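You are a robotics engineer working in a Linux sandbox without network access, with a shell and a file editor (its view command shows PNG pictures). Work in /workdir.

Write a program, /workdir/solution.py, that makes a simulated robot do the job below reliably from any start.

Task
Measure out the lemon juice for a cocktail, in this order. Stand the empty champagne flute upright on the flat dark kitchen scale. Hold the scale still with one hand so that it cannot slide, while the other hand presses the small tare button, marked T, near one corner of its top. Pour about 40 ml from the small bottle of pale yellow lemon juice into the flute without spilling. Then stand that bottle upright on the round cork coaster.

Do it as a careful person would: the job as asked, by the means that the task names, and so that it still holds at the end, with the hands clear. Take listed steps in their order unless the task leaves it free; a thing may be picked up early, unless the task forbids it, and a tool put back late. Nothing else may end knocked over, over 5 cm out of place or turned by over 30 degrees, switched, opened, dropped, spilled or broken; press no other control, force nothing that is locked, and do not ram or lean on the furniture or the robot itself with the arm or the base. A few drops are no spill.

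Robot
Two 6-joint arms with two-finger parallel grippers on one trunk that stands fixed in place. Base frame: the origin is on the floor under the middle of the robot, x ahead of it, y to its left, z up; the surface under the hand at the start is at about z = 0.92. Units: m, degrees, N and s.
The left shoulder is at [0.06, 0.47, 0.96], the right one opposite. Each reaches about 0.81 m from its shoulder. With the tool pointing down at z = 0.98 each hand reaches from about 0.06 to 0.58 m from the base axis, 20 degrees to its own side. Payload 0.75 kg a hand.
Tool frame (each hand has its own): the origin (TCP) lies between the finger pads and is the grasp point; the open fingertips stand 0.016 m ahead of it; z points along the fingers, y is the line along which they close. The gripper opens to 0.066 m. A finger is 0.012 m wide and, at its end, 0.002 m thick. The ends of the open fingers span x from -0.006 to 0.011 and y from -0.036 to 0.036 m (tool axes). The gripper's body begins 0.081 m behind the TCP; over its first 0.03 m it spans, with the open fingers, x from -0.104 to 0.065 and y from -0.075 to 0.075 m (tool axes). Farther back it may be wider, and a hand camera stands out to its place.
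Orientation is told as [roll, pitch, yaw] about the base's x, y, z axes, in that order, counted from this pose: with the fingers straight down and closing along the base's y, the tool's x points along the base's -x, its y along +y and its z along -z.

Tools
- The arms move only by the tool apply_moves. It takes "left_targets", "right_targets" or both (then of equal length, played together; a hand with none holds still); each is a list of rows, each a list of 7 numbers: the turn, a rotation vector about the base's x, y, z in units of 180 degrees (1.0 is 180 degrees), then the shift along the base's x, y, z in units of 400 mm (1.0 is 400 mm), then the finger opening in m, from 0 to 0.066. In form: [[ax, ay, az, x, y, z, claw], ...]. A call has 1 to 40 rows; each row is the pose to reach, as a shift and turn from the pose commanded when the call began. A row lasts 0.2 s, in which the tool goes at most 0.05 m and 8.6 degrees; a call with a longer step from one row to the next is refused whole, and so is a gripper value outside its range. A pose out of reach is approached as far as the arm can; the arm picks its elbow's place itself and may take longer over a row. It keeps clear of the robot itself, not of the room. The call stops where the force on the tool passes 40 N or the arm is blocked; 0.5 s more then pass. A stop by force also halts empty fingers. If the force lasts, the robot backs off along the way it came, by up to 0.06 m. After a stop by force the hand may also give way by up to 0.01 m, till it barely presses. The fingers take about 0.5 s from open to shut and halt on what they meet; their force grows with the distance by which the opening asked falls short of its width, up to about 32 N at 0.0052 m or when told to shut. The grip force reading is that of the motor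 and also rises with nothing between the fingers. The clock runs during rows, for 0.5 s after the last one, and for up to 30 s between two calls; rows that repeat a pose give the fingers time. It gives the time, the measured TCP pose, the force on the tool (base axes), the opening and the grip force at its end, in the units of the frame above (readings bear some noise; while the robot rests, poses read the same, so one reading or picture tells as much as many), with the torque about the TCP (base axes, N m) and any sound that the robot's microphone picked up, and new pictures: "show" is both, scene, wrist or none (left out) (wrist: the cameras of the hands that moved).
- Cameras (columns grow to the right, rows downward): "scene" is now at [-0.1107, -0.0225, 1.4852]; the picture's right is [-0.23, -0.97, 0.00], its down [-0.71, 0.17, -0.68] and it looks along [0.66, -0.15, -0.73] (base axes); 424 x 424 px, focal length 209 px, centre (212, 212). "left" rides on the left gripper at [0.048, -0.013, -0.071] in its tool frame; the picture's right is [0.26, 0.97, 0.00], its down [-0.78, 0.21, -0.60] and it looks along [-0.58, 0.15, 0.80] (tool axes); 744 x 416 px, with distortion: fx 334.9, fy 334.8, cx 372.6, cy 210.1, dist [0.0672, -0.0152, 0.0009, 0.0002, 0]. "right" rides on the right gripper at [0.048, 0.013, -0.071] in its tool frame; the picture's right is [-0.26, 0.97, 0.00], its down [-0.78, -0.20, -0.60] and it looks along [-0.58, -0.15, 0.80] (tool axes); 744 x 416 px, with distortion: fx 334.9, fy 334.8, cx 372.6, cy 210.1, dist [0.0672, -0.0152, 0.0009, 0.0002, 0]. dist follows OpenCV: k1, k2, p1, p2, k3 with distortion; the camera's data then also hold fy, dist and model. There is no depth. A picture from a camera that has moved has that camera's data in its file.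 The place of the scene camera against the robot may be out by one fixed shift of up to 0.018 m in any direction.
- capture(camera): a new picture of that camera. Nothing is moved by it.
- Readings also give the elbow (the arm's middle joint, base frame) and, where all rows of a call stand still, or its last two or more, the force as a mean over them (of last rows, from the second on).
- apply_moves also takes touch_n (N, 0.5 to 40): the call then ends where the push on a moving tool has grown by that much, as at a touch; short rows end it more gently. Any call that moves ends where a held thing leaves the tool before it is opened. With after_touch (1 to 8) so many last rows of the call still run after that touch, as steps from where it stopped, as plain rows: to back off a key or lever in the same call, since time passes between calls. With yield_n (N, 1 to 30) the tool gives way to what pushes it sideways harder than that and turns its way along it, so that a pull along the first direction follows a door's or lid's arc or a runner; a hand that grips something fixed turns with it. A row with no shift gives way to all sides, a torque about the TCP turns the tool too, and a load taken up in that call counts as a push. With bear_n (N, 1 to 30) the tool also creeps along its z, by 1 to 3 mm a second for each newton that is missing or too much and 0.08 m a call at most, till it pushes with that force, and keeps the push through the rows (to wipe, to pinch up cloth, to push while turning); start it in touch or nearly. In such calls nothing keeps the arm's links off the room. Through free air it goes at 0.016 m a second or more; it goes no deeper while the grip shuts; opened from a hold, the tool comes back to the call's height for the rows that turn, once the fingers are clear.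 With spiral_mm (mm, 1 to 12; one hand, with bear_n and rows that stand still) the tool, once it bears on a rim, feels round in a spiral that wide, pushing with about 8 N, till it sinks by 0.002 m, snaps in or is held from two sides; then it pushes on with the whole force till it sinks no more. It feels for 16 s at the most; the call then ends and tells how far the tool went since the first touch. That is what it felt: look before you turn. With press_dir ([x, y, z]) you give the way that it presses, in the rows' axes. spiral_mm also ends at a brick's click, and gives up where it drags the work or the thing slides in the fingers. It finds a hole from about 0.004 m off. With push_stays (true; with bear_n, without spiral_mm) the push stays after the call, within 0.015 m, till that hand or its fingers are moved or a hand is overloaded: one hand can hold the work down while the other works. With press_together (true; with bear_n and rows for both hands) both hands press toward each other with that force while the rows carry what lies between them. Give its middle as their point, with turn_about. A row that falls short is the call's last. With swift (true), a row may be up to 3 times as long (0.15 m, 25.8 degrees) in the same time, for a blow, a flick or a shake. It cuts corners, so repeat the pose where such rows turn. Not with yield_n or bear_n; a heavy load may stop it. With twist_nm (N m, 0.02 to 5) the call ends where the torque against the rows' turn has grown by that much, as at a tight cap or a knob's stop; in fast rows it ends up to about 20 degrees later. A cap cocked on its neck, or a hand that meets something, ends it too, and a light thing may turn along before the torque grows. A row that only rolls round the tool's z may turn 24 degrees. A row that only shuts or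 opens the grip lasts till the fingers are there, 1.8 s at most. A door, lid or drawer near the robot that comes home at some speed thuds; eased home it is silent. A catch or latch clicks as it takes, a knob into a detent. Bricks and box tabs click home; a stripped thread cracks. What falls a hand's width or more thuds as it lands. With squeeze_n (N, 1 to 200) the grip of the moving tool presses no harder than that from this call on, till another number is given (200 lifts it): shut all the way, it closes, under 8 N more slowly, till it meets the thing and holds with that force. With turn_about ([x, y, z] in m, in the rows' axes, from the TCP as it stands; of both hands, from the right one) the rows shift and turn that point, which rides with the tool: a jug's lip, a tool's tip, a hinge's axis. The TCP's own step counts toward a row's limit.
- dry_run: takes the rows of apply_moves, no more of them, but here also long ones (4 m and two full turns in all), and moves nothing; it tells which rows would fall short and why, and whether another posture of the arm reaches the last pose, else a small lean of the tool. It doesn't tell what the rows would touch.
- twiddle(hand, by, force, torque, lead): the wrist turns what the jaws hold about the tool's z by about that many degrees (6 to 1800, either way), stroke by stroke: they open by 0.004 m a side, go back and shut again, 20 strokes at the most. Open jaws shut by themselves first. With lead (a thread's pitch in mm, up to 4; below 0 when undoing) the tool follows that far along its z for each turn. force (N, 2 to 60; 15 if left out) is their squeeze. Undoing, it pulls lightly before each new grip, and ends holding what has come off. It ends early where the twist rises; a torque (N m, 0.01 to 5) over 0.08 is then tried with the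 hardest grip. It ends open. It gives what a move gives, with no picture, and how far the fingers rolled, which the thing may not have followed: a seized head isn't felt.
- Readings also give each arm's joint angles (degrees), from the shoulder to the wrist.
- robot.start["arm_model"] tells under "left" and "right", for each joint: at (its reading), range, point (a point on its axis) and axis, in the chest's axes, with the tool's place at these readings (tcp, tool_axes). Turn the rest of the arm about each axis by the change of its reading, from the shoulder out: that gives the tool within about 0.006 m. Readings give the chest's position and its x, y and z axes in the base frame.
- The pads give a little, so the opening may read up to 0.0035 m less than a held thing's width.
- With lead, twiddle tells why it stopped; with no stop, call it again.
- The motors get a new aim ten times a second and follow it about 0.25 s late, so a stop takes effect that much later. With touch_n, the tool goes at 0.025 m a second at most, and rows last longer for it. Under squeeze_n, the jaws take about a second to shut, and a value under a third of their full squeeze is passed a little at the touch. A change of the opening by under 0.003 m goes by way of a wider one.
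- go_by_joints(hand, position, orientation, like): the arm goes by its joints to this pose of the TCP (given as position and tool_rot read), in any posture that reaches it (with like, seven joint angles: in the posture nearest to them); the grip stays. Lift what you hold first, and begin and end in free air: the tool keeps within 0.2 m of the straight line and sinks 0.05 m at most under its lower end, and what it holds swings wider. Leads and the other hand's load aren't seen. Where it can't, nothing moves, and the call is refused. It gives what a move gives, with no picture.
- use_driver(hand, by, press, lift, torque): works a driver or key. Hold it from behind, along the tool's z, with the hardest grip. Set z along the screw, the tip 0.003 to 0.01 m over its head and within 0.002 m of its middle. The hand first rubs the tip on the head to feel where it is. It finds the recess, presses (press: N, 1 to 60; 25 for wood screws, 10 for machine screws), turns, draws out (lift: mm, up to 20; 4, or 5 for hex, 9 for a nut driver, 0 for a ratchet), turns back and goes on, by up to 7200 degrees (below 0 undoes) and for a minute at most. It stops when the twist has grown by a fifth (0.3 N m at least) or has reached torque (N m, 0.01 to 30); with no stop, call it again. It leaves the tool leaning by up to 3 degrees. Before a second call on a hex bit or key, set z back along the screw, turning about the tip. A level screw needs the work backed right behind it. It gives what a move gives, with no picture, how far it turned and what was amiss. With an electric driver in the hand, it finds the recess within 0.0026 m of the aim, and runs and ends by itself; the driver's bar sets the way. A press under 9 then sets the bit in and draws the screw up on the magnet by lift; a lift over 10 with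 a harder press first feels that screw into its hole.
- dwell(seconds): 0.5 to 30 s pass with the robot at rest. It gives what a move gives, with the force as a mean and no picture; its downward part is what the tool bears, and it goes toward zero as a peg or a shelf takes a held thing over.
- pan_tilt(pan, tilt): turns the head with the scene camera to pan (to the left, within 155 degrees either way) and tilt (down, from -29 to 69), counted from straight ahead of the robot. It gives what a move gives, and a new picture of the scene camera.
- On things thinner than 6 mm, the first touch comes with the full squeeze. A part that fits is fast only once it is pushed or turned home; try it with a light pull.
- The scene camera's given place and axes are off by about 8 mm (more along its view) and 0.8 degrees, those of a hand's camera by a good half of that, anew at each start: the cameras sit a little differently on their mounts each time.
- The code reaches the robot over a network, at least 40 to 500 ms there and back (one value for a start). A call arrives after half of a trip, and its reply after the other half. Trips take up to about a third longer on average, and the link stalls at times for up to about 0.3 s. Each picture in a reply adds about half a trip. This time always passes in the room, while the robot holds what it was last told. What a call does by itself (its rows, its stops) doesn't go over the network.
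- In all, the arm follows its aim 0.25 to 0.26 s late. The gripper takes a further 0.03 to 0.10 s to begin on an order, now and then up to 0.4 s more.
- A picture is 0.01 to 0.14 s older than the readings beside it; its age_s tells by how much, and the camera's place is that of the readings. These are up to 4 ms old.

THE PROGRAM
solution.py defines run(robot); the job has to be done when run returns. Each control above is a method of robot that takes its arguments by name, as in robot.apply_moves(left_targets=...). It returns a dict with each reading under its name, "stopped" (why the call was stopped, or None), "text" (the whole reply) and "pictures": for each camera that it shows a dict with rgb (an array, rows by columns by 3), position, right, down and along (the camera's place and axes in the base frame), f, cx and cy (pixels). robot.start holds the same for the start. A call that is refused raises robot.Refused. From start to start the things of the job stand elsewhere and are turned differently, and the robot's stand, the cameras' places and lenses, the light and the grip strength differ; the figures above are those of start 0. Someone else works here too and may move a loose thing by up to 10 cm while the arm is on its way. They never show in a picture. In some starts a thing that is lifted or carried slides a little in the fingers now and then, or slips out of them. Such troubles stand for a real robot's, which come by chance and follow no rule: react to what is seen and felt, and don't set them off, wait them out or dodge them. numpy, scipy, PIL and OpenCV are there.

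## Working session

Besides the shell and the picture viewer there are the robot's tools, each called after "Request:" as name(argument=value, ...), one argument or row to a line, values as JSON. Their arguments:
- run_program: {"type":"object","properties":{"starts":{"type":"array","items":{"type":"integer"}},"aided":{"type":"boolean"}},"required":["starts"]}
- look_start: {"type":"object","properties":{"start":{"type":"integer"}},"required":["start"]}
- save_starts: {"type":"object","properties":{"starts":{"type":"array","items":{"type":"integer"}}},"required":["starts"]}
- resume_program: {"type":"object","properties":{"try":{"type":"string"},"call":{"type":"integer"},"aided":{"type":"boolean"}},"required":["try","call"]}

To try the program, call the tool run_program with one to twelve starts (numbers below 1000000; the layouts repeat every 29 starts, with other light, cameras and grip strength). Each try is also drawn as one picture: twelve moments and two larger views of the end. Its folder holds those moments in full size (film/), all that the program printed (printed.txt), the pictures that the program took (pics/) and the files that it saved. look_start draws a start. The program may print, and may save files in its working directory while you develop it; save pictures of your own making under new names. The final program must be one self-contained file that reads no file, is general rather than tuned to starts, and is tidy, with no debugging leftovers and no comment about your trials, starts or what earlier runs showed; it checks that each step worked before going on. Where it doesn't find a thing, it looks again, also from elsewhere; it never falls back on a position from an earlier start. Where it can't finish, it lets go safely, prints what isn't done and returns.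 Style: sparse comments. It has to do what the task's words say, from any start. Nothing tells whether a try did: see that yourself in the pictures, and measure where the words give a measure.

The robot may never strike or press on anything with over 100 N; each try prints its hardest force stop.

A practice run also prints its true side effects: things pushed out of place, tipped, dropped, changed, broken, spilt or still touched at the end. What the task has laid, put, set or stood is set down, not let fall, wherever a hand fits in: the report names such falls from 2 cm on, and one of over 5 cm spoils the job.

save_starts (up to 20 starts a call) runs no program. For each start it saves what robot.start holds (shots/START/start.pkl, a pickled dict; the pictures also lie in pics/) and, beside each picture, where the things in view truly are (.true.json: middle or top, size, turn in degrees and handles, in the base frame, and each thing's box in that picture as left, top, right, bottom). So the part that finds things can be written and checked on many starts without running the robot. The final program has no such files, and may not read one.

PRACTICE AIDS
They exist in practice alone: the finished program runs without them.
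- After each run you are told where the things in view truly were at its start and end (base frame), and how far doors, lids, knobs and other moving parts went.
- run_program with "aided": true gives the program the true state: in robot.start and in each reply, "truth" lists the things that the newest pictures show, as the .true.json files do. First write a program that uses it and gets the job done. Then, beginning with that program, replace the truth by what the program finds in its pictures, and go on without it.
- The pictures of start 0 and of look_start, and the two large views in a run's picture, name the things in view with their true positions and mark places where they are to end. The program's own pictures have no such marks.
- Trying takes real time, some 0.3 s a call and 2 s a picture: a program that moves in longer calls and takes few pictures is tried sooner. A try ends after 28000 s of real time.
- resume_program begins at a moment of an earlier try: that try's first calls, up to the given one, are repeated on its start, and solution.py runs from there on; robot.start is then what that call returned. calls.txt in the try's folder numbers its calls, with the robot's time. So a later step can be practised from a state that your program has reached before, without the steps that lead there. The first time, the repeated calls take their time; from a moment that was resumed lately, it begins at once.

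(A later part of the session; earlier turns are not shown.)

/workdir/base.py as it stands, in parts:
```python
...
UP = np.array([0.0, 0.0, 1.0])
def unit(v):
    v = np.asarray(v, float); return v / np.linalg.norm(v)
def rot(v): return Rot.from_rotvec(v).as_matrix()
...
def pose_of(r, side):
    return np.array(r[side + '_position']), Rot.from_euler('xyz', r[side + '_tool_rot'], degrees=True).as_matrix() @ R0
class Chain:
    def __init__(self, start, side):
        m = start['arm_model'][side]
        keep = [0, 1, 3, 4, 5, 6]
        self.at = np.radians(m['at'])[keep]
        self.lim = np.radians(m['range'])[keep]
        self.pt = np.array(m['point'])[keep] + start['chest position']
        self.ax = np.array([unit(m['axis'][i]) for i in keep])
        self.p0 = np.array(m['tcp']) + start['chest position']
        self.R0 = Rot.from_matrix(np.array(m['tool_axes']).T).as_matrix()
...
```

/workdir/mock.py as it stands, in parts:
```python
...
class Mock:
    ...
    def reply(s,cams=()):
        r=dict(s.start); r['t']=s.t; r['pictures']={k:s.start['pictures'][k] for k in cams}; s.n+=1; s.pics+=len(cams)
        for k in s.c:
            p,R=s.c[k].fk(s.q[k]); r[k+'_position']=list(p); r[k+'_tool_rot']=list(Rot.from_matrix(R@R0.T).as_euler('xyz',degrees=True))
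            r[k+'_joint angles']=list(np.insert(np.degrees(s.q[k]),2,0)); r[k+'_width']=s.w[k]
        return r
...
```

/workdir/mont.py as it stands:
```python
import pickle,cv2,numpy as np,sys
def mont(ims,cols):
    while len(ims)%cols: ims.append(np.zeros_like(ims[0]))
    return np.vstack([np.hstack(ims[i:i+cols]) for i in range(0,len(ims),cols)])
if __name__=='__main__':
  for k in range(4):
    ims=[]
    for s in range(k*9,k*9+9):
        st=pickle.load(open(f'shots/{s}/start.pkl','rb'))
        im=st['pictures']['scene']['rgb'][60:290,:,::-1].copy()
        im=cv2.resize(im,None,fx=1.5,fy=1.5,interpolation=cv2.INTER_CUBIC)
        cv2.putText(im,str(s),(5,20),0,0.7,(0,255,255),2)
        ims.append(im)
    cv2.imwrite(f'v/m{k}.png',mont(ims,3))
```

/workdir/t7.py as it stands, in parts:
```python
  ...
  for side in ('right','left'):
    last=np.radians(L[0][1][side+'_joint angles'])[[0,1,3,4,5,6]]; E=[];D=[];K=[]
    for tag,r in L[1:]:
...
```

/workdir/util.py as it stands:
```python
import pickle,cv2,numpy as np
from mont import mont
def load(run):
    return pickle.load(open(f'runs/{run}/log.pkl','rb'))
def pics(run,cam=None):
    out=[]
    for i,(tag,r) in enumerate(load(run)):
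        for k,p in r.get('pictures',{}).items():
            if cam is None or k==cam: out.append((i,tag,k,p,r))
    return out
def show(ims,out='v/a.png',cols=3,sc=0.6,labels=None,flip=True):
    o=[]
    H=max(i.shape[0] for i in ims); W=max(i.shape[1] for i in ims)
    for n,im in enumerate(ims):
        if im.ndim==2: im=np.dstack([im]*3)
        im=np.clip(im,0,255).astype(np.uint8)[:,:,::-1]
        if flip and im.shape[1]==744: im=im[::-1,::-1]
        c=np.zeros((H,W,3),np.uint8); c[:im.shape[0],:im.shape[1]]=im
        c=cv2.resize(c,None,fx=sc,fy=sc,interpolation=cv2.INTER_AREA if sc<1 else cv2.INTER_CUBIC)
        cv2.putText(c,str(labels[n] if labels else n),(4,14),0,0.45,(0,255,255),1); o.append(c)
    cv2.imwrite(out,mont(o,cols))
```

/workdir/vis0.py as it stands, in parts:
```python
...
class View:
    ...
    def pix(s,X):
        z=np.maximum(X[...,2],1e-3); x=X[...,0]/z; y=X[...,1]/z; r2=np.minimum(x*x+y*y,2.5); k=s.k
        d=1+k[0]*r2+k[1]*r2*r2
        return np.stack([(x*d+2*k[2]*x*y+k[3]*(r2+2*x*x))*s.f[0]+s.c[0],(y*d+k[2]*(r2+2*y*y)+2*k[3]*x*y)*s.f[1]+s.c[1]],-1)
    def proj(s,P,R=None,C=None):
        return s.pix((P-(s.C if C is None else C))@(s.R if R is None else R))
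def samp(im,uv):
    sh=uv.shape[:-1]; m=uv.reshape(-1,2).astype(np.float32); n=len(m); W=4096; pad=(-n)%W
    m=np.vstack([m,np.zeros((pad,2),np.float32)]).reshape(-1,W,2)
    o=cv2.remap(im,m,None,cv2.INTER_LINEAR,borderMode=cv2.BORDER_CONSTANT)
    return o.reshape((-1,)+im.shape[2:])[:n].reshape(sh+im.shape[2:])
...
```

View /workdir/v/a.png

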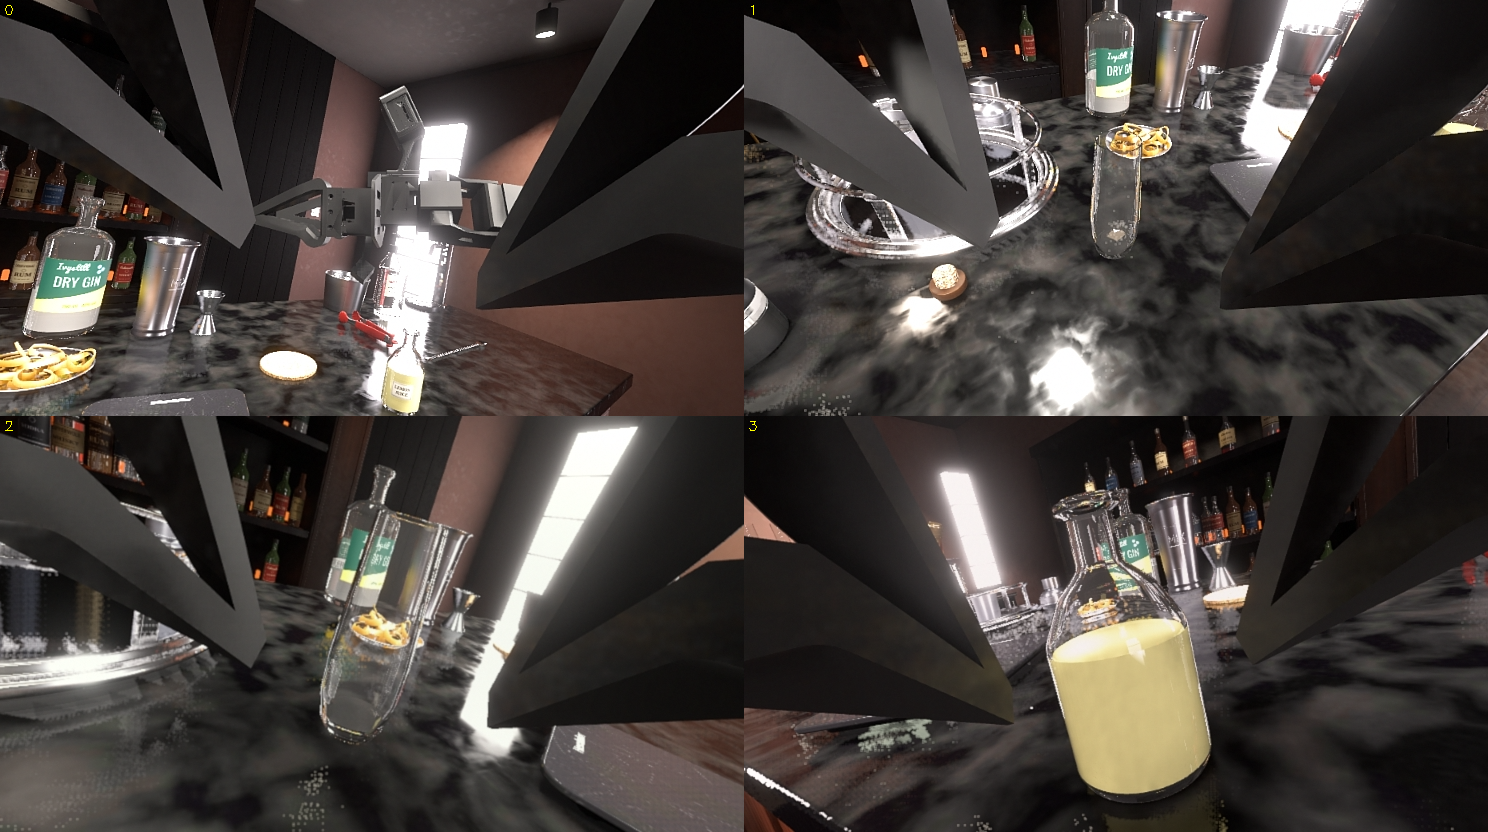

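```bash
cd /workdir; cat > t8.py <<'E'
from vis1 import *; from util import *
out=[]
for side in ('right','left'):
    V=[View(p) for i,t,k,p,r in pics('005_start7',side) if r[side+'_width']>.06]
    G=np.median([np.hypot(v.gx,v.gy) for v in V],0); M=np.mean([v.gray for v in V],0)
    im=np.clip(np.dstack([M*1.5+G*2500,M*1.5+G*1000,M*1.5]),0,255)
    for x in range(0,744,50): im[:6,x]=255
    for y in range(0,416,50): im[y,:6]=255
    out.append(im)
show(out,cols=1,sc=1.5,flip=False)
E
python3 t8.py
```

```text
(no output)
```

View /workdir/v/a.png

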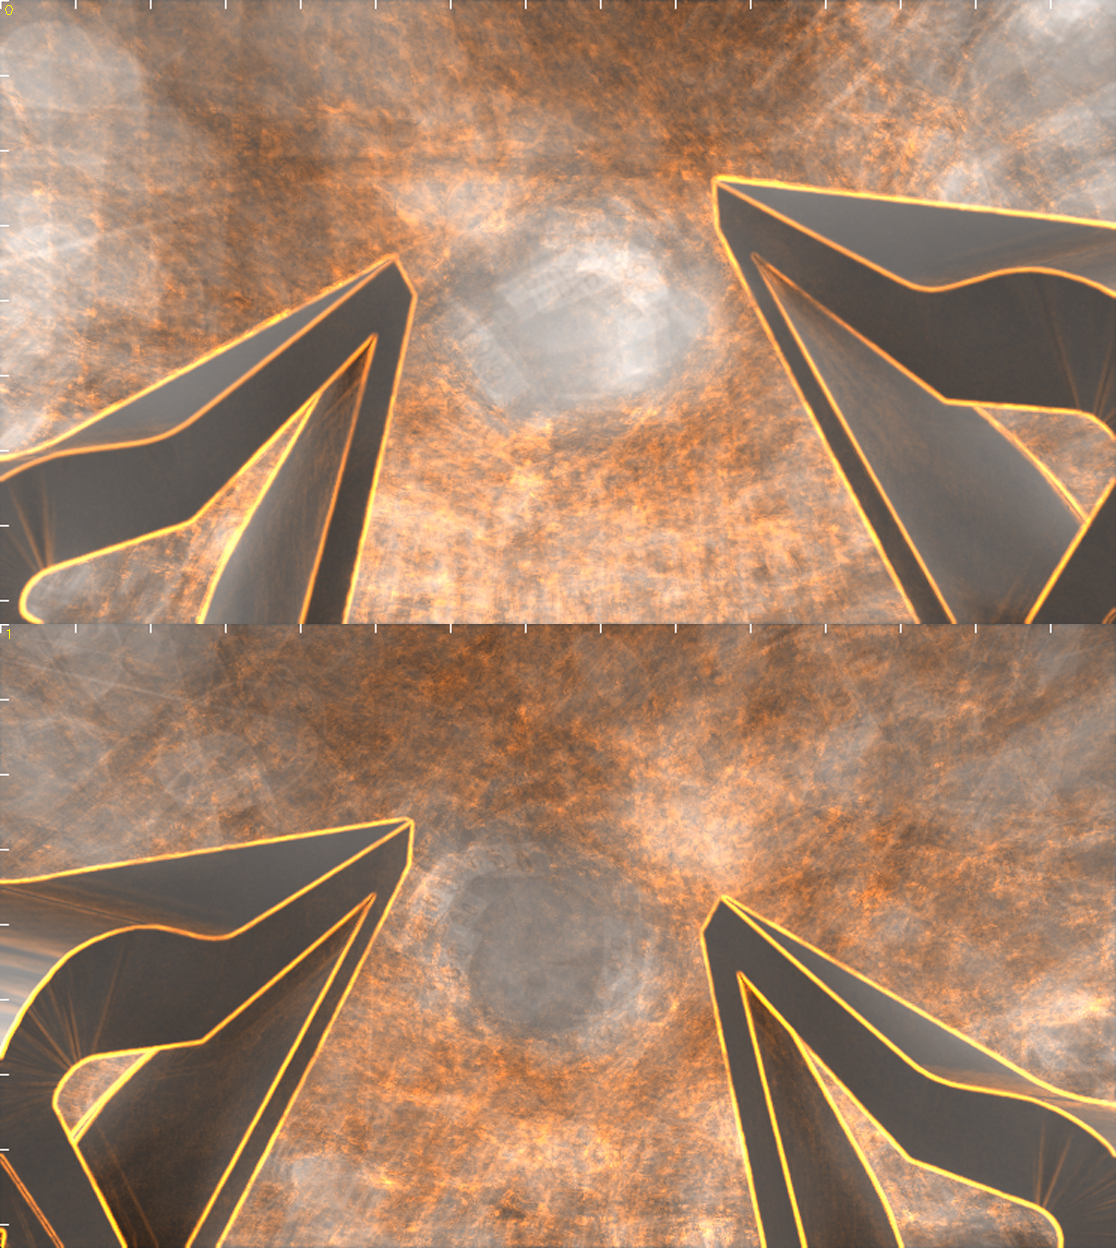

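```bash
cd /workdir; cat > t9.py <<'E'
from vis1 import *; from util import *
np.set_printoptions(suppress=True,linewidth=220)
def toolcam(p,r,side):
    v=View(p); p0,Rt=pose_of(r,side); return v,Rt.T@v.R,Rt.T@(v.C-p0)
i,t,k,p,r=pics('005_start7','right')[0]; v,R,C=toolcam(p,r,'right'); print(C,R)
def back(px,y):
    K=np.array([[v.f[0],0,v.c[0]],[0,v.f[1],v.c[1]],[0,0,1]]); x=cv2.undistortPoints(np.array([[px]],float)/1.5,K,v.k).ravel(); d=R@np.r_[x,1]
    return (C+d*(y-C[1])/d[1])*1000
for a,b in zip([(395,256),(416,296),(347,624),(185,424),(375,335),(302,624),(192,521)],[(717,178),(718,230),(917,624),(905,283),(753,255),(952,624),(945,400)]):
    print(back(a,-.033).round(1),back(b,.033).round(1))
print([back((70,435),y).round(1) for y in (-.04,-.045,-.05)],[back((1116,222),y).round(1) for y in (.04,.045,.05)])
E
python3 t9.py
```

```text
[ 0.04833223  0.01209181 -0.07122692] [[-0.25844584 -0.77525168 -0.57635977]
 [ 0.96602561 -0.20708806 -0.15462553]
 [ 0.00051647 -0.59674062  0.80243403]]
[  7.4 -33.   17.5] [ 2.1 33.  28.5]
[ -2.5 -33.   17.3] [-11.7  33.   31.6]
[-14.1 -33.  -41.3] [-17.8  33.  -46.5]
[ 20.5 -33.  -37.1] [ 19.4  33.  -36.5]
[  3.3 -33.   -2.8] [-2.6 33.   5.1]
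[ -6.  -33.  -44.5] [ -9.2  33.  -49.9]
[ 13.9 -33.  -43.3] [ 13.   33.  -43.4]
[array([ 24. , -40. , -39.6]), array([ 21.7, -45. , -36.6]), array([ 19.4, -50. , -33.5])] [array([ 26.2,  40. , -42.9]), array([ 22.2,  45. , -37.9]), array([ 18.2,  50. , -32.8])]
```

```bash
cd /workdir; cat > t9.py <<'E'
from vis1 import *; from util import *
np.set_printoptions(suppress=True,linewidth=220)
def toolcam(p,r,side):
    v=View(p); p0,Rt=pose_of(r,side); return v,Rt.T@v.R,Rt.T@(v.C-p0)
# vertices (x,dy,z) mm: A,B,far,near,H,hfar,hnear,A2,outer
V0=np.array([[6,0,18],[-6,0,18],[-16,0,-42],[20,0,-37],[1,0,0],[-7,0,-45],[13.5,0,-43],[6,1.5,18],[22,12,-37]],float)
SEG=[(0,1),(1,2),(0,3),(4,5),(4,6),(7,8)]
def pts(V,w):
    P=[];T=[]
    for sg in(-1,1):
        for a,b in SEG:
            n=8 if (a,b)==(0,1) else 24
            for t in np.linspace(.12,.9,n):
                p=(V[a]*(1-t)+V[b]*t)/1000; d=unit(V[b]-V[a]); P.append([p[0],sg*(w/2+p[1]),p[2]]); T.append([d[0],sg*d[1],d[2]])
    return np.array(P),np.array(T)
cams=[]
for run in('005_start4','005_start12','005_start7','006_start3','006_start8'):
    for side in('right','left'):
        PP=[x for x in pics(run,side) if x[4][side+'_width']>.06]; Vs=[View(x[3]) for x in PP]
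        v,R,C=toolcam(PP[0][3],PP[0][4],side)
        e=np.array([[u.gx**2-u.gy**2,2*u.gx*u.gy]/(u.gx**2+u.gy**2+.02**2) for u in Vs]).mean(0).astype(np.float32)
        G=np.median([np.hypot(u.gx,u.gy) for u in Vs],0).astype(np.float32)
        cams.append(dict(v=v,R=R,C=C,e=e,G=G,name=run+side,x=np.zeros(6)))
def uvn(c,V,x):
    P,T=pts(V,.066); R=rot(x[3:])@c['R']; C=c['C']+x[:3]; uv=c['v'].proj(P,R,C); n=c['v'].proj(P+1e-4*T,R,C)-uv; n/=np.linalg.norm(n,axis=1)[:,None]
    return uv,np.c_[-n[:,1],n[:,0]]
P,T=pts(V0,.066)
for c in cams:
    uv,n=uvn(c,V0,np.zeros(6)); d=np.stack(np.meshgrid(*[np.arange(-.016,.0161,.001)]*3),-1).reshape(-1,3)
    U=c['v'].pix((P[None,::2]-c['C']-d[:,None])@c['R']); n=n[::2]; e=[cv2.GaussianBlur(a,(0,0),2.5) for a in c['e']]
    s=(samp(e[0],U)*(n[:,0]**2-n[:,1]**2)+samp(e[1],U)*2*n[:,0]*n[:,1]).mean(1); c['x'][:3]=d[s.argmax()]
V=V0.copy(); free=[(i,j) for i in range(9) for j in(0,2) if not(i in(2,3,5,6,8) and j==2)]+[(7,1),(8,1)]
for w in(9,7,5,3,2):
    for c in cams:
        uv,n=uvn(c,V,c['x']); o=np.arange(-w,w+.1,.25); S=uv[:,None]+o[None,:,None]*n[:,None]
        g=samp(c['G'],S)*np.clip(samp(c['e'][0],S)*(n[:,:1]**2-n[:,1:]**2)+samp(c['e'][1],S)*2*n[:,:1]*n[:,1:],0,1)
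        k=(g*np.exp(-.5*(o/w)**2)).argmax(1); c['t']=uv+o[k][:,None]*n; c['n']=n; c['w']=np.clip(g.max(1)/.03,0,1)
    def un(z):
        U=V0.copy()
        for a,(i,j) in zip(z,free): U[i,j]+=a
        return U,z[len(free):].reshape(-1,6)/1000
    def f(z):
        U,X=un(z)
        return np.concatenate([c['w']*((uvn(c,U,x)[0]-c['t'])*c['n']).sum(1) for c,x in zip(cams,X)]+[(X/[.004,.004,.004,.007,.007,.007]).ravel()*.5,z[:len(free)]/20,[U[0,0]+U[1,0]]])
    z=np.r_[[V[i,j]-V0[i,j] for i,j in free],np.ravel([c['x'] for c in cams])*1000]
    s=least_squares(f,z,loss='soft_l1',f_scale=.5,max_nfev=5); V,X=un(s.x)
    for c,x in zip(cams,X): c['x']=x
    print(w,np.median(abs(s.fun)),np.percentile(abs(s.fun),90))
print(V.round(1))
for c in cams: print(c['name'],(c['x'][:3]*1000).round(1),np.degrees(c['x'][3:]).round(1))
out=[]
for c in cams[:2]:
    im=np.dstack([np.clip(c['G']*2000,0,255)]*3).astype(np.uint8)
    for p in uvn(c,V,c['x'])[0]: cv2.circle(im,tuple(int(a) for a in p.round()),1,(255,0,0))
    out.append(im)
show(out,cols=2,sc=.9,flip=False)
E
time timeout 550 python3 t9.py
```

```text
Traceback (most recent call last):
  File "/workdir/t9.py", line 19, in <module>
    PP=[x for x in pics(run,side) if x[4][side+'_width']>.06]; Vs=[View(x[3]) for x in PP]
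                                     ~~~~^^^^^^^^^^^^^^^
KeyError: 'left_width'

real	0m6.489s
user	0m5.463s
sys	0m1.031s
```

View /workdir/v/a.png

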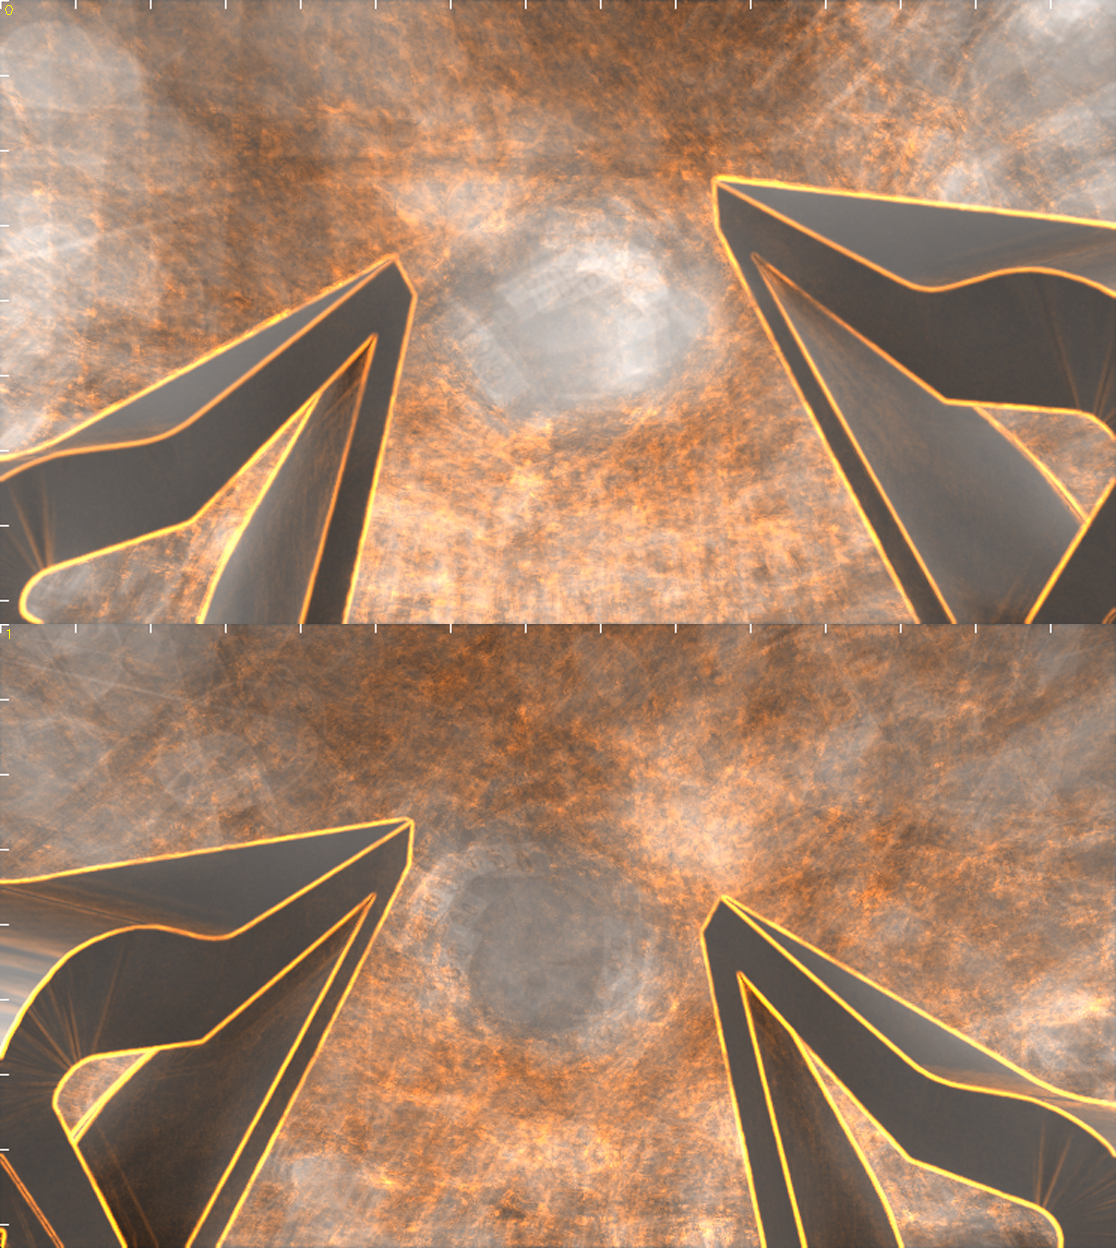

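```bash
cd /workdir; rm -f v/a.png; sed -i "s/x\[4\]\[side+'_width'\]>.06/x[4].get(side+'_width',0)>.06/" t9.py; time timeout 550 python3 t9.py; python3 -c "
from util import *
print([ (k,v) for k,v in pics('006_start3')[15][4].items() if k not in ('pictures','truth')])"
```

```text
9 1.107047343732125 3.858052938087212
7 0.9360966224473702 3.3438741012311146
5 0.41222377748830075 1.4048682580157839
3 0.3169163336116368 1.0584158116811415
2 0.25649214880069815 0.7503532974208393
[[  4.5   0.   24.9]
 [ -5.    0.   22.7]
 [-16.    0.  -42. ]
 [ 19.8   0.  -37. ]
 [  1.1   0.    1.5]
 [ -7.9   0.  -45. ]
 [ 13.1   0.  -43. ]
 [  6.9   0.   18.7]
 [ 20.8  14.4 -37. ]]
005_start4right [-7.8 -3.8 15.3] [-1.4 -0.4  0. ]
005_start4left [-2.9  6.5  2. ] [0.9 0.1 0.2]
005_start12right [-2.7 -1.2  4.7] [-1.9  0.8 -0.4]
005_start12left [-5.5  4.3  4.4] [ 1.3 -0.2  0. ]
005_start7right [-0.7 -0.7  1. ] [-1.3  0.3 -0.7]
005_start7left [ 2.5  0.9 -0.1] [ 1.6  0.6 -0.1]
006_start3right [-8.9 -7.5 10.8] [-0.4 -0.4 -0.8]
006_start3left [-5.6  1.2  9.2] [ 1.9 -0.4  0.6]
006_start8right [-6.4  0.4  9.9] [-1.8 -0.3 -0.6]
006_start8left [-5.6  4.1  8.4] [ 1.2 -0.1  0.4]
[('stopped', None), ('text', 'taken'), ('taken', '')]
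real	1m24.412s
user	1m21.345s
sys	0m4.739s
```

View /workdir/v/a.png

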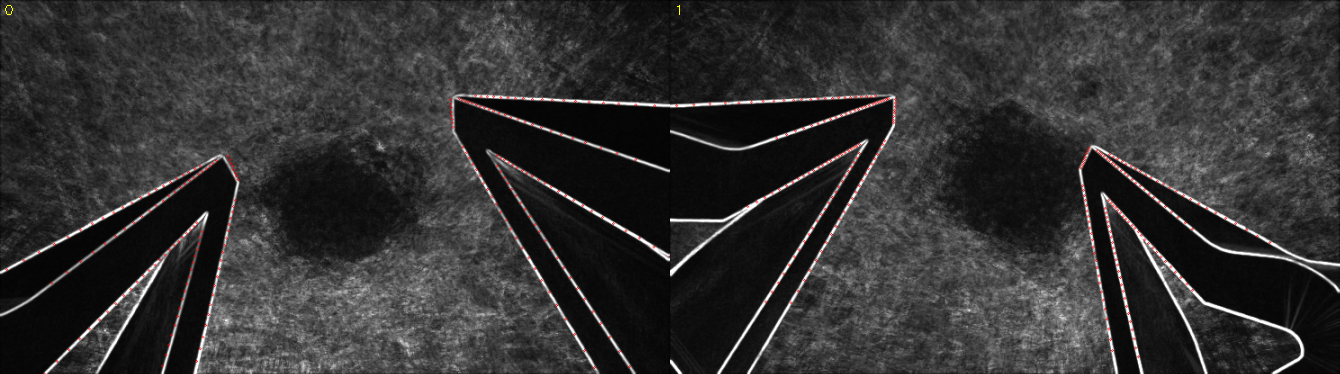

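```bash
cd /workdir; rm -f v/a.png; python3 - <<'E'
s=open('t9.py').read()
s=s.replace("+[(7,1),(8,1)]","+[(i,1) for i in range(9)]")
s=s.replace("(X/[.004,.004,.004,.007,.007,.007]).ravel()*.5","(X/[.004,.004,.004,.004,.004,.004]).ravel()*1.0,np.ravel(X[:6,:3]*1000-KIN)/1.5")
s=s.replace("V=V0.copy();","KIN=np.array([(-6.7,-3.2,13.3),(1.4,5.1,-3.1),(0.2,1,5.1),(-2,1.6,-1),(0.3,0.6,0.8),(6.4,-4.1,-2.9)]); V=V0.copy();")
s=s.replace("for w in(9,7,5,3,2):","for w in(9,7,5,3,3,2):").replace("max_nfev=5","max_nfev=6").replace("[U[0,0]+U[1,0]]])","(U[0]-U[7])[[0,2]],[U[0,1]-U[1,1],U[0,2]-U[1,2]]])")
s=s.replace("""    for sg in(-1,1):
        for a,b in SEG:
            n=8 if (a,b)==(0,1) else 24
            for t in np.linspace(.12,.9,n):
                p=(V[a]*(1-t)+V[b]*t)/1000; d=unit(V[b]-V[a]); P.append([p[0],sg*(w/2+p[1]),p[2]]); T.append([d[0],sg*d[1],d[2]])
    return np.array(P),np.array(T)""","""    for a,b in SEG:
        t=np.linspace(.12,.9,8 if (a,b)==(0,1) else 20)[:,None]; P.append((V[a]*(1-t)+V[b]*t)/1000+[0,w/2,0]); T.append(0*t+unit(V[b]-V[a]))
    P=np.vstack(P);T=np.vstack(T)
    return np.vstack([P,P*[1,-1,1]]),np.vstack([T,T*[1,-1,1]])""")
s=s.replace("loss='soft_l1',f_scale=.5,","")
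s=s.replace("c['w']=np.clip(g.max(1)/.03,0,1)","c['w']=np.clip(g.max(1)/.03,0,1)/np.sqrt(1+(o[k]/(w/3))**2)")
open('t9.py','w').write(s)
E
time timeout 550 python3 t9.py
```

```text
9 0.2118712683352802 0.6254827972233322
7 0.18939680859740293 0.5058628196844771
5 0.19969987618642498 0.4750939299893543
3 0.20340875884849946 0.4310039830326474
3 0.2101639958470869 0.4315300994132267
2 0.1979429142552805 0.28676123181564617
[[ 10.6  -2.1  13.3]
 [  1.4  -2.2  12.9]
 [-17.8   2.9 -42. ]
 [ 20.1   3.4 -37. ]
 [  4.8  -0.5  -3.5]
 [ -9.8   3.4 -45. ]
 [ 12.4   3.6 -43. ]
 [ 10.5  -0.2  13.3]
 [ 20.9  20.6 -37. ]]
005_start4right [-5.  -2.3 11.6] [-0.2 -0.3  0.4]
005_start4left [ 0.3  5.2 -1.7] [-0. -0. -0.]
005_start12right [0.3 0.9 1.6] [-0.4  0.6 -0.1]
005_start12left [-2.8  2.5  0.7] [ 0.  -0.  -0.3]
005_start7right [ 2.5  1.6 -1.9] [ 0.3 -0.  -0.3]
005_start7left [ 6.2 -1.5 -2.5] [-0.1  0.  -0.4]
006_start3right [-6.5 -6.6  6.5] [ 0.3  0.2 -0.5]
006_start3left [-2.9 -1.2  5.9] [ 0.1 -0.3  0.1]
006_start8right [-3.8  2.8  6.6] [ 0.  -0.1 -0.1]
006_start8left [-2.9  2.3  4.8] [-0.1 -0.   0.1]
real	0m30.687s
user	0m31.092s
sys	0m3.257s
```

```bash
cd /workdir; python3 - <<'E'
s=open('t9.py').read()
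s=s.replace("name=run+side,x=np.zeros(6)))","name=run+side,x=np.zeros(6),wd=PP[0][4][side+'_width'],k=len(cams)))")
s=s.replace("P,T=pts(V,.066); R=rot","P,T=pts(V,c['wd']); R=rot")
s=s.replace("KIN=np.array(","""NC=len(cams)
for c in cams[6:10]:
    run,side=c['name'][:10],c['name'][10:]
    for x in pics(run,side):
        if x[1][0]=='finger' and .01<x[4][side+'_width']<.06:
            u=View(x[3]); d=dict(c); d.update(wd=x[4][side+'_width'],G=np.hypot(u.gx,u.gy),e=np.array([u.gx**2-u.gy**2,2*u.gx*u.gy]/(u.gx**2+u.gy**2+.01**2)).astype(np.float32)); cams.append(d)
ALL=cams; cams=ALL[:NC]
KIN=np.array(""")
s=s.replace("for w in(9,7,5,3,3,2):\n","for it,w in enumerate((9,7,5,9,7,5,3,3,2)):\n    if it==3:\n        for c in ALL[NC:]: c['x']=ALL[c['k']]['x']\n        cams=ALL\n")
s=s.replace("[c['w']*((uvn(c,U,x)[0]-c['t'])*c['n']).sum(1) for c,x in zip(cams,X)]","[c['w']*((uvn(c,U,X[c['k']])[0]-c['t'])*c['n']).sum(1) for c in cams]")
s=s.replace("np.ravel([c['x'] for c in cams])","np.ravel([c['x'] for c in cams[:NC]])").replace("for c,x in zip(cams,X): c['x']=x","for c in cams: c['x']=X[c['k']]").replace("for c in cams: print(c['name']","for c in cams[:NC]: print(c['wd'],c['name']")
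open('t9.py','w').write(s)
E
time timeout 550 python3 t9.py
```

```text
9 0.21919675262964328 0.6502141168574634
7 0.19392523936876807 0.5332951318497824
5 0.19385955565727822 0.47164627396278863
9 0.5204052042178838 1.9043929385047949
7 0.41087938887951025 1.2618483145483106
5 0.3111343859586029 0.8484881601864602
3 0.22566909747484437 0.5758721583585407
3 0.22935738694804852 0.5568972354462142
2 0.20978774436358616 0.4208824090917723
[[  8.1  -0.1  18.7]
 [ -1.8  -0.2  18.5]
 [-23.5   5.8 -42. ]
 [ 18.5   6.1 -37. ]
 [  1.8   1.7   1. ]
 [-14.4   6.1 -45. ]
 [ 10.1   6.5 -43. ]
 [  8.    1.8  18.7]
 [ 19.3  25.8 -37. ]]
0.0662 005_start4right [-5.1 -1.6 12. ] [-0.2 -0.3  0.4]
0.066 005_start4left [ 0.4  4.6 -2. ] [-0.1 -0.  -0. ]
0.0661 005_start12right [0.5 1.8 1.4] [-0.3  0.6 -0.1]
0.0656 005_start12left [-3.2  1.8  0.9] [ 0.   0.  -0.3]
0.0659 005_start7right [ 2.7  2.5 -2.1] [ 0.3 -0.1 -0.3]
0.0659 005_start7left [ 6.6 -2.4 -2.7] [-0.1 -0.  -0.3]
0.066 006_start3right [-7.  -6.3  7. ] [ 0.3  0.2 -0.6]
0.0662 006_start3left [-3.1 -2.2  6. ] [ 0.1 -0.3  0.1]
0.0659 006_start8right [-4.1  4.   7. ] [ 0.1 -0.1 -0.1]
0.0657 006_start8left [-3.4  1.4  5.3] [-0.2  0.1  0. ]
real	1m2.788s
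user	1m5.094s
sys	0m3.118s
```

```bash
cd /workdir; rm -f v/a.png; cat > t10.py <<'E'
from vis1 import *; from util import *
import sys
np.set_printoptions(suppress=True,linewidth=220)
def outline(prof,C,hs):
    r=np.interp(hs,prof[:,0],prof[:,1]); dr=(np.interp(hs+.001,prof[:,0],prof[:,1])-np.interp(hs-.001,prof[:,0],prof[:,1]))/.002
    D=np.hypot(C[0],C[1]); a=np.arctan2(C[1],C[0]); c=np.clip((r-dr*(hs-C[2]))/D,-1,1)
    return [np.c_[r*np.cos(a+s*np.arccos(c)),r*np.sin(a+s*np.arccos(c)),hs] for s in(-1,1)]
def ring(r,h,a0=0,a1=2*np.pi): a=np.linspace(a0,a1,40); return np.c_[r*np.cos(a),r*np.sin(a),0*a+h]
# camera-facing vertical plane rectification after a fit of camera rotation + position by hand-picked model
BOT=np.array([[0,28],[3,31],[66,31],[72,29.5],[85,20],[95,11.5],[111,11],[113,13.5],[118,13.5]])/1000
FLU=np.array([[0,15],[5,20.5],[18,25],[45,27],[85,26],[143,22.5]])/1000
out=[]
for run,idx,prof,name in(('006_start8',21,BOT,'lemon juice bottle'),('006_start3',21,BOT,'lemon juice bottle'),('006_start8',18,FLU,'champagne flute'),('006_start3',18,FLU,'champagne flute')):
    PP=pics(run); v=View(PP[idx][3]); foot=np.array([x for x in PP[0][4]['truth'] if x['name']==name][0]['centre']); foot[2]=.92
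    hs=np.linspace(.004,prof[-1,0]-.002,50); e=np.array([v.gx**2-v.gy**2,2*v.gx*v.gy]/(v.gx**2+v.gy**2+.05**2)).astype(np.float32)
    def score(x,E):
        R=rot(x[:3]/300)@v.R; C=v.C+x[3:]/1000; a=np.arctan2(*(C-foot)[1::-1]); s=0
        for P,w in [(p,1) for p in outline(prof,C-foot,hs)]+[(ring(prof[-1,1],prof[-1,0]),.5),(ring(prof[0,1]+.001,.001,a-1.2,a+1.2),.5)]:
            uv=v.proj(P+foot,R,C); t=np.gradient(uv,axis=0); t/=np.linalg.norm(t,axis=1)[:,None]+1e-9
            s+=w*(-samp(E[0],uv)*(t[:,0]**2-t[:,1]**2)-samp(E[1],uv)*2*t[:,0]*t[:,1]).mean()
        return s-1e-4*(x[3:]**2).sum()
    rng=np.random.default_rng(0); x=np.zeros(6)
    for sig,st,n in((5,10,1500),(2.5,3,1500),(1.2,1,2500)):
        E=[cv2.GaussianBlur(a,(0,0),sig) for a in e]; best=score(x,E)
        for _ in range(n):
            y=x+rng.normal(size=6)*st*rng.random()*(rng.random(6)<.6); s=score(y,E)
            if s>best: best,x=s,y
    R=rot(x[:3]/300)@v.R; C=v.C+x[3:]/1000; print(best,x.round(1),(C-foot).round(3))
    d=C-foot; d[2]=0; D=np.linalg.norm(d); d=unit(d); sd=np.cross(UP,d)
    u,h=np.meshgrid(np.arange(-40,40,.2)/1000,np.arange(150,-10,-.2)/1000); c=np.abs(u)/D
    G=foot+(u*np.sqrt(1-c*c))[...,None]*sd+(abs(u)*c)[...,None]*d+h[...,None]*UP
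    im=(255*(samp(v.rgb,v.proj(G,R,C))/255.)**.7).astype(np.uint8).copy()
    for z in range(0,150,10): im[int((150-z)*5),:12]=(0,255,0); im[int((150-z)*5),-12:]=(0,255,0)
    for xx in range(-30,31,10): im[:12,int((xx+40)*5)]=(0,255,0); im[-12:,int((xx+40)*5)]=(0,255,0)
    for z in np.arange(0,prof[-1,0],.002):
        for s in(-1,1): cv2.circle(im,(int(200+s*5000*np.interp(z,prof[:,0],prof[:,1])),int(750-z*5000)),1,(255,0,0))
    out.append(im)
show(out,cols=4,sc=1)
E
time timeout 500 python3 t10.py
```

```text
1.4366506701337232 [ 9.7 12.6 -4.7  0.8  2.2 -0.6] [-0.12  -0.087  0.094]
1.4823501590259978 [-12.2  -7.1  20.5   7.7  -4.6  -1.4] [-0.112 -0.094  0.093]
1.4818328840308173 [-35.8  21.1  14.3  -1.    4.7  -2.8] [-0.175  0.131  0.124]
1.1788770980642085 [-10.6  12.8   2.3   3.4  -5.    0.1] [-0.17   0.119  0.126]
real	0m41.271s
user	0m40.694s
sys	0m0.429s
```

View /workdir/v/a.png

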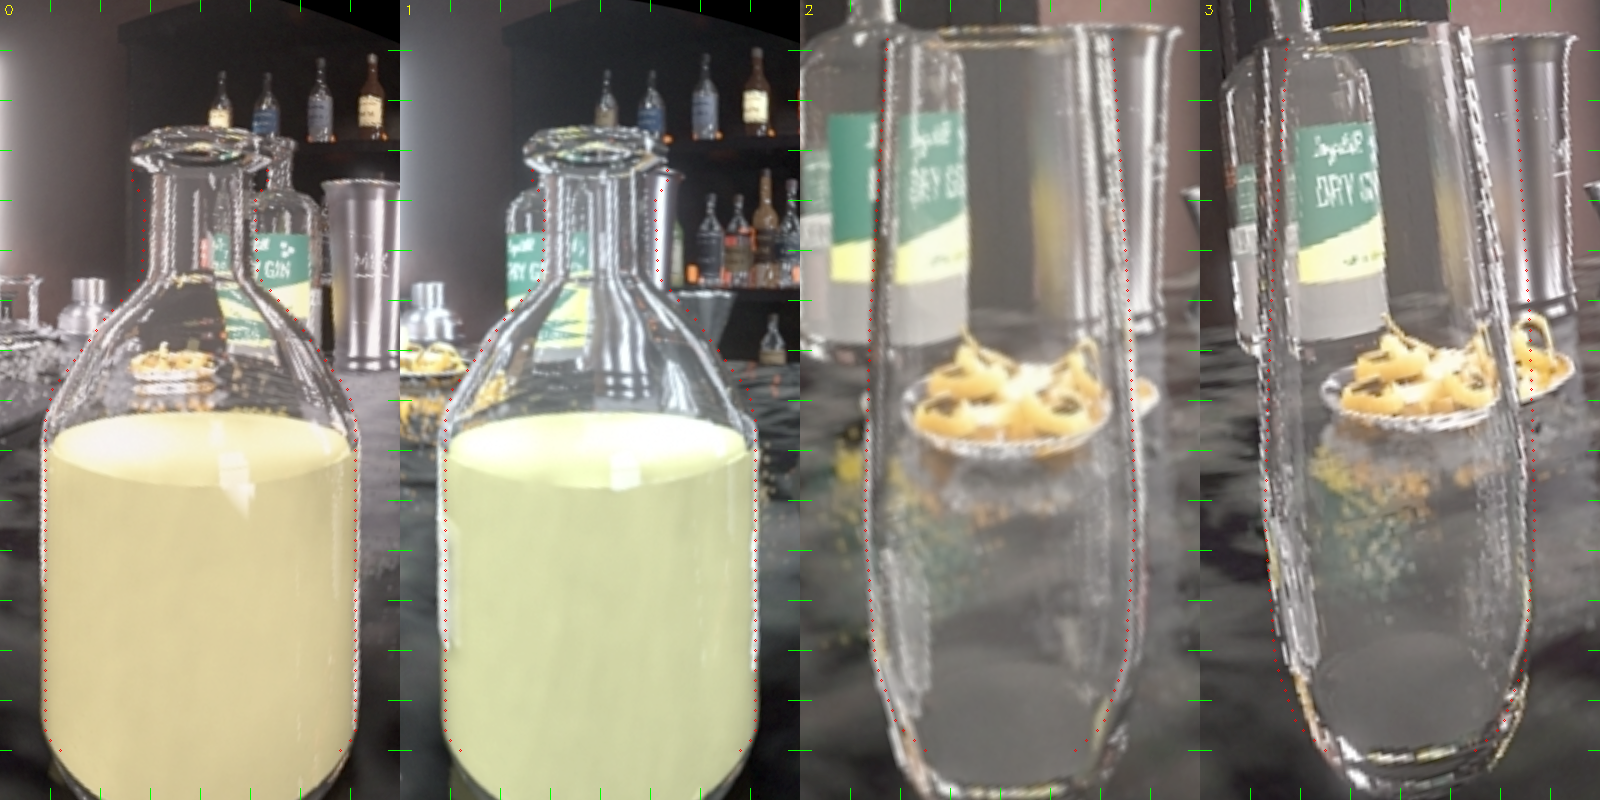

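```bash
mkdir -p /workdir/src; cd /workdir; cat > src/a_geom.py <<'E'
"""Stands a flute on a kitchen scale, tares it, pours 40 ml of lemon juice and parks the bottle."""
from functools import cached_property
from itertools import product

import cv2
import numpy as np
from scipy.optimize import least_squares
from scipy.spatial.transform import Rotation

TABLE = 0.92
SCALE_TOP = TABLE + 0.018
UP = np.array([0.0, 0.0, 1.0])
DEG = np.pi / 180
OPEN = 0.066


class Trouble(Exception):
    """A step that could not be done."""


# ---------------------------------------------------------------- geometry

def unit(v):
    return v / (np.linalg.norm(v, axis=-1, keepdims=True) + 1e-12)


def turn(vector):
    return Rotation.from_rotvec(vector).as_matrix()


def turn_of(matrix):
    return Rotation.from_matrix(matrix).as_rotvec()


def about(axis, angle):
    """Rotation matrices about coordinate axis 0, 1 or 2."""
    angle = np.asarray(angle, float)
    i, j = (axis + 1) % 3, (axis + 2) % 3
    out = np.zeros(angle.shape + (3, 3))
    out[..., axis, axis] = 1
    out[..., i, i] = out[..., j, j] = np.cos(angle)
    out[..., j, i] = np.sin(angle)
    out[..., i, j] = -np.sin(angle)
    return out


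def apply(matrix, vector):
    return np.einsum('...ij,...j->...i', matrix, vector)


def wrap(angle):
    return (angle + np.pi) % (2 * np.pi) - np.pi


def azimuth(v):
    return np.arctan2(v[..., 1], v[..., 0])


def level(angle):
    return np.stack([np.cos(angle), np.sin(angle), 0 * angle], -1)


def gap(a, b):
    """Horizontal distance."""
    return np.linalg.norm(np.asarray(a)[..., :2] - np.asarray(b)[..., :2], axis=-1)


def lattice(*axes):
    return np.stack(np.meshgrid(*axes, indexing='ij'), -1).reshape(-1, len(axes))


def span(half, step):
    count = int(round(half / step))
    return np.arange(-count, count + 1) * step


TOOL_AHEAD = about(1, np.pi / 2)
TOOL_DOWN = about(1, np.pi)


def attitude(heading, dip, roll=0.0):
    """Tool axes for fingers that point along heading, dipped below the horizontal."""
    return about(2, heading) @ about(1, dip) @ about(0, roll) @ TOOL_AHEAD


def rounded_box(centre, size, radius, step):
    """Points and tangents round a flat rectangle, counter-clockwise."""
    points, tangents = [], []
    for side in range(4):
        out, along = level(side * np.pi / 2), level((side + 1) * np.pi / 2)
        depth, half = size[side % 2] / 2, size[1 - side % 2] / 2 - radius
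        for s in span(half - step / 2, step):
            points.append(out * depth + along * s)
            tangents.append(along)
        for a in np.arange(step / radius / 2, np.pi / 2, step / radius):
            points.append(out * (depth - radius + radius * np.cos(a)) + along * (half + radius * np.sin(a)))
            tangents.append(along * np.cos(a) - out * np.sin(a))
    return np.array(points) + centre, np.array(tangents)


class Kinematics:
    """A shoulder, an elbow and a spherical wrist, sized from the robot's own arm model."""
    JOINTS = [0, 1, 3, 4, 5, 6]

    def __init__(self, start, side):
        model = start['arm_model'][side]
        point, axis = np.array(model['point']), np.array(model['axis'])
        upper, fore, hand = point[3] - point[1], point[5] - point[3], model['tcp'] - point[5]
        self.shoulder = point[1] + start['chest position']
        self.upper, self.fore, self.hand = np.linalg.norm([upper, fore, hand], axis=1)
        self.sign = np.sign([axis[0, 2], 1, 1, axis[4] @ fore, 1, axis[6] @ hand])
        self.home = self.angles(model['at'])
        self.kink = np.arctan2(upper @ level(self.home[0]), upper[2]) - self.home[1]
        self.limits = np.sort(np.radians(model['range'])[self.JOINTS] * self.sign[:, None]).T

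    def angles(self, reading):
        return np.radians(reading)[self.JOINTS] * self.sign

    def elbow(self, q):
        lean = q[..., 1] + self.kink
        return self.shoulder + self.upper * (np.sin(lean)[..., None] * level(q[..., 0]) + np.cos(lean)[..., None] * UP)

    def forward(self, q):
        fore = about(2, q[..., 0]) @ about(1, q[..., 1] + q[..., 2] - np.pi / 2)
        hand = fore @ about(0, q[..., 3]) @ about(1, q[..., 4]) @ about(0, q[..., 5])
        return self.elbow(q) + self.fore * fore[..., 0] + self.hand * hand[..., 0], hand @ TOOL_AHEAD

    def inverse(self, position, axes, near=None):
        """Joint angles, and how far they are inside the limits (negative: out of reach)."""
        wrist = position - self.hand * axes[..., 2] - self.shoulder
        reach = np.linalg.norm(wrist, axis=-1)
        slope = np.arcsin(wrist[..., 2] / reach)
        at_shoulder = np.arccos(np.clip((self.upper ** 2 + reach ** 2 - self.fore ** 2) / (2 * self.upper * reach), -1, 1))
        at_wrist = np.arccos(np.clip((self.fore ** 2 + reach ** 2 - self.upper ** 2) / (2 * self.fore * reach), -1, 1))
        swing, lift, droop = azimuth(wrist), np.pi / 2 - slope - at_shoulder - self.kink, at_wrist - slope
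        m = np.swapaxes(about(2, swing) @ about(1, droop), -1, -2) @ axes @ TOOL_AHEAD.T
        q = np.stack([swing, lift, droop + np.pi / 2 - lift, np.arctan2(m[..., 1, 0], -m[..., 2, 0]),
                      np.arccos(np.clip(m[..., 0, 0], -1, 1)), np.arctan2(m[..., 0, 1], m[..., 0, 2])], -1)
        flipped = q.copy()
        flipped[..., 3:] = wrap(q[..., 3:] * [1, -1, 1] + [np.pi, 0, np.pi])
        roll = 0 if near is None else near[..., 3]
        q = np.where((abs(flipped[..., 3] - roll) < abs(q[..., 3] - roll))[..., None], flipped, q)
        margin = np.minimum(q - self.limits[0], self.limits[1] - q).min(-1)
        return q, np.minimum(margin, (self.upper + self.fore - reach) * 15)
E
cat > t11.py <<'E'
exec(open('src/a_geom.py').read()); from util import *
np.set_printoptions(suppress=True,linewidth=220)
for run in ('005_start4','006_start8'):
  L=load(run)
  for side in('left','right'):
    K=Kinematics(L[0][1],side); E=[]
    for t,r in L:
        if 't' not in r: continue
        q=K.angles(r[side+'_joint angles']); p,R=K.forward(q); Rr=Rotation.from_euler('xyz',r[side+'_tool_rot'],degrees=True).as_matrix()@TOOL_DOWN
        q2,m=K.inverse(p,R,q); assert abs(q2-q).max()<1e-6,(q,q2)
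        E.append(np.r_[(p-r[side+'_position'])*1000,turn_of(R@Rr.T)/DEG])
    print(K.upper,K.fore,K.hand,K.kink/DEG,K.sign,np.abs(E).max(0).round(2))
# bottle volume against tilt
h=np.arange(.004,.118,.0005); r=np.interp(h,[0,.064,.070,.083,.093,.118],[.0292,.0292,.0275,.018,.0085,.0085])
g=lattice(span(.03,.0005),span(.03,.0005))
V0=(np.pi*r**2*.0005)[h<.058].sum()*1e6; print(V0)
for th in range(55,96,4):
    t=th*DEG; lip=.118*np.cos(t)-.0085*np.sin(t)
    print(th,round(V0-sum(((np.hypot(*g.T)<rr)&(hh*np.cos(t)-g[:,0]*np.sin(t)<lip)).sum() for hh,rr in zip(h,r))*.0005**3*1e6),end='; ')
E
python3 t11.py
```

```text
0.30589493294266906 0.300005699945851 0.1998065064005674 11.21583335056929 [-1.  1.  1. -1.  1. -1.] [0.68 0.57 0.59 0.14 0.16 0.11]
0.30582388722923526 0.3000378809417237 0.19980212711580422 11.216136602563914 [1. 1. 1. 1. 1. 1.] [0.69 0.61 0.81 0.14 0.13 0.09]
0.3058809899290899 0.30000609993798455 0.19970643454831394 11.22437991694856 [-1.  1.  1. -1.  1. -1.] [0.37 0.61 0.6  0.1  0.1  0.17]
0.30585318373363385 0.2999420944115713 0.19970553322329354 11.231502855682253 [1. 1. 1. 1. 1. 1.] [0.48 0.65 1.04 0.15 0.2  0.18]
144.64696824846723
55 -61; 59 -58; 63 -52; 67 -43; 71 -29; 75 -8; 79 16; 83 40; 87 64; 91 88; 95 109; 
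```

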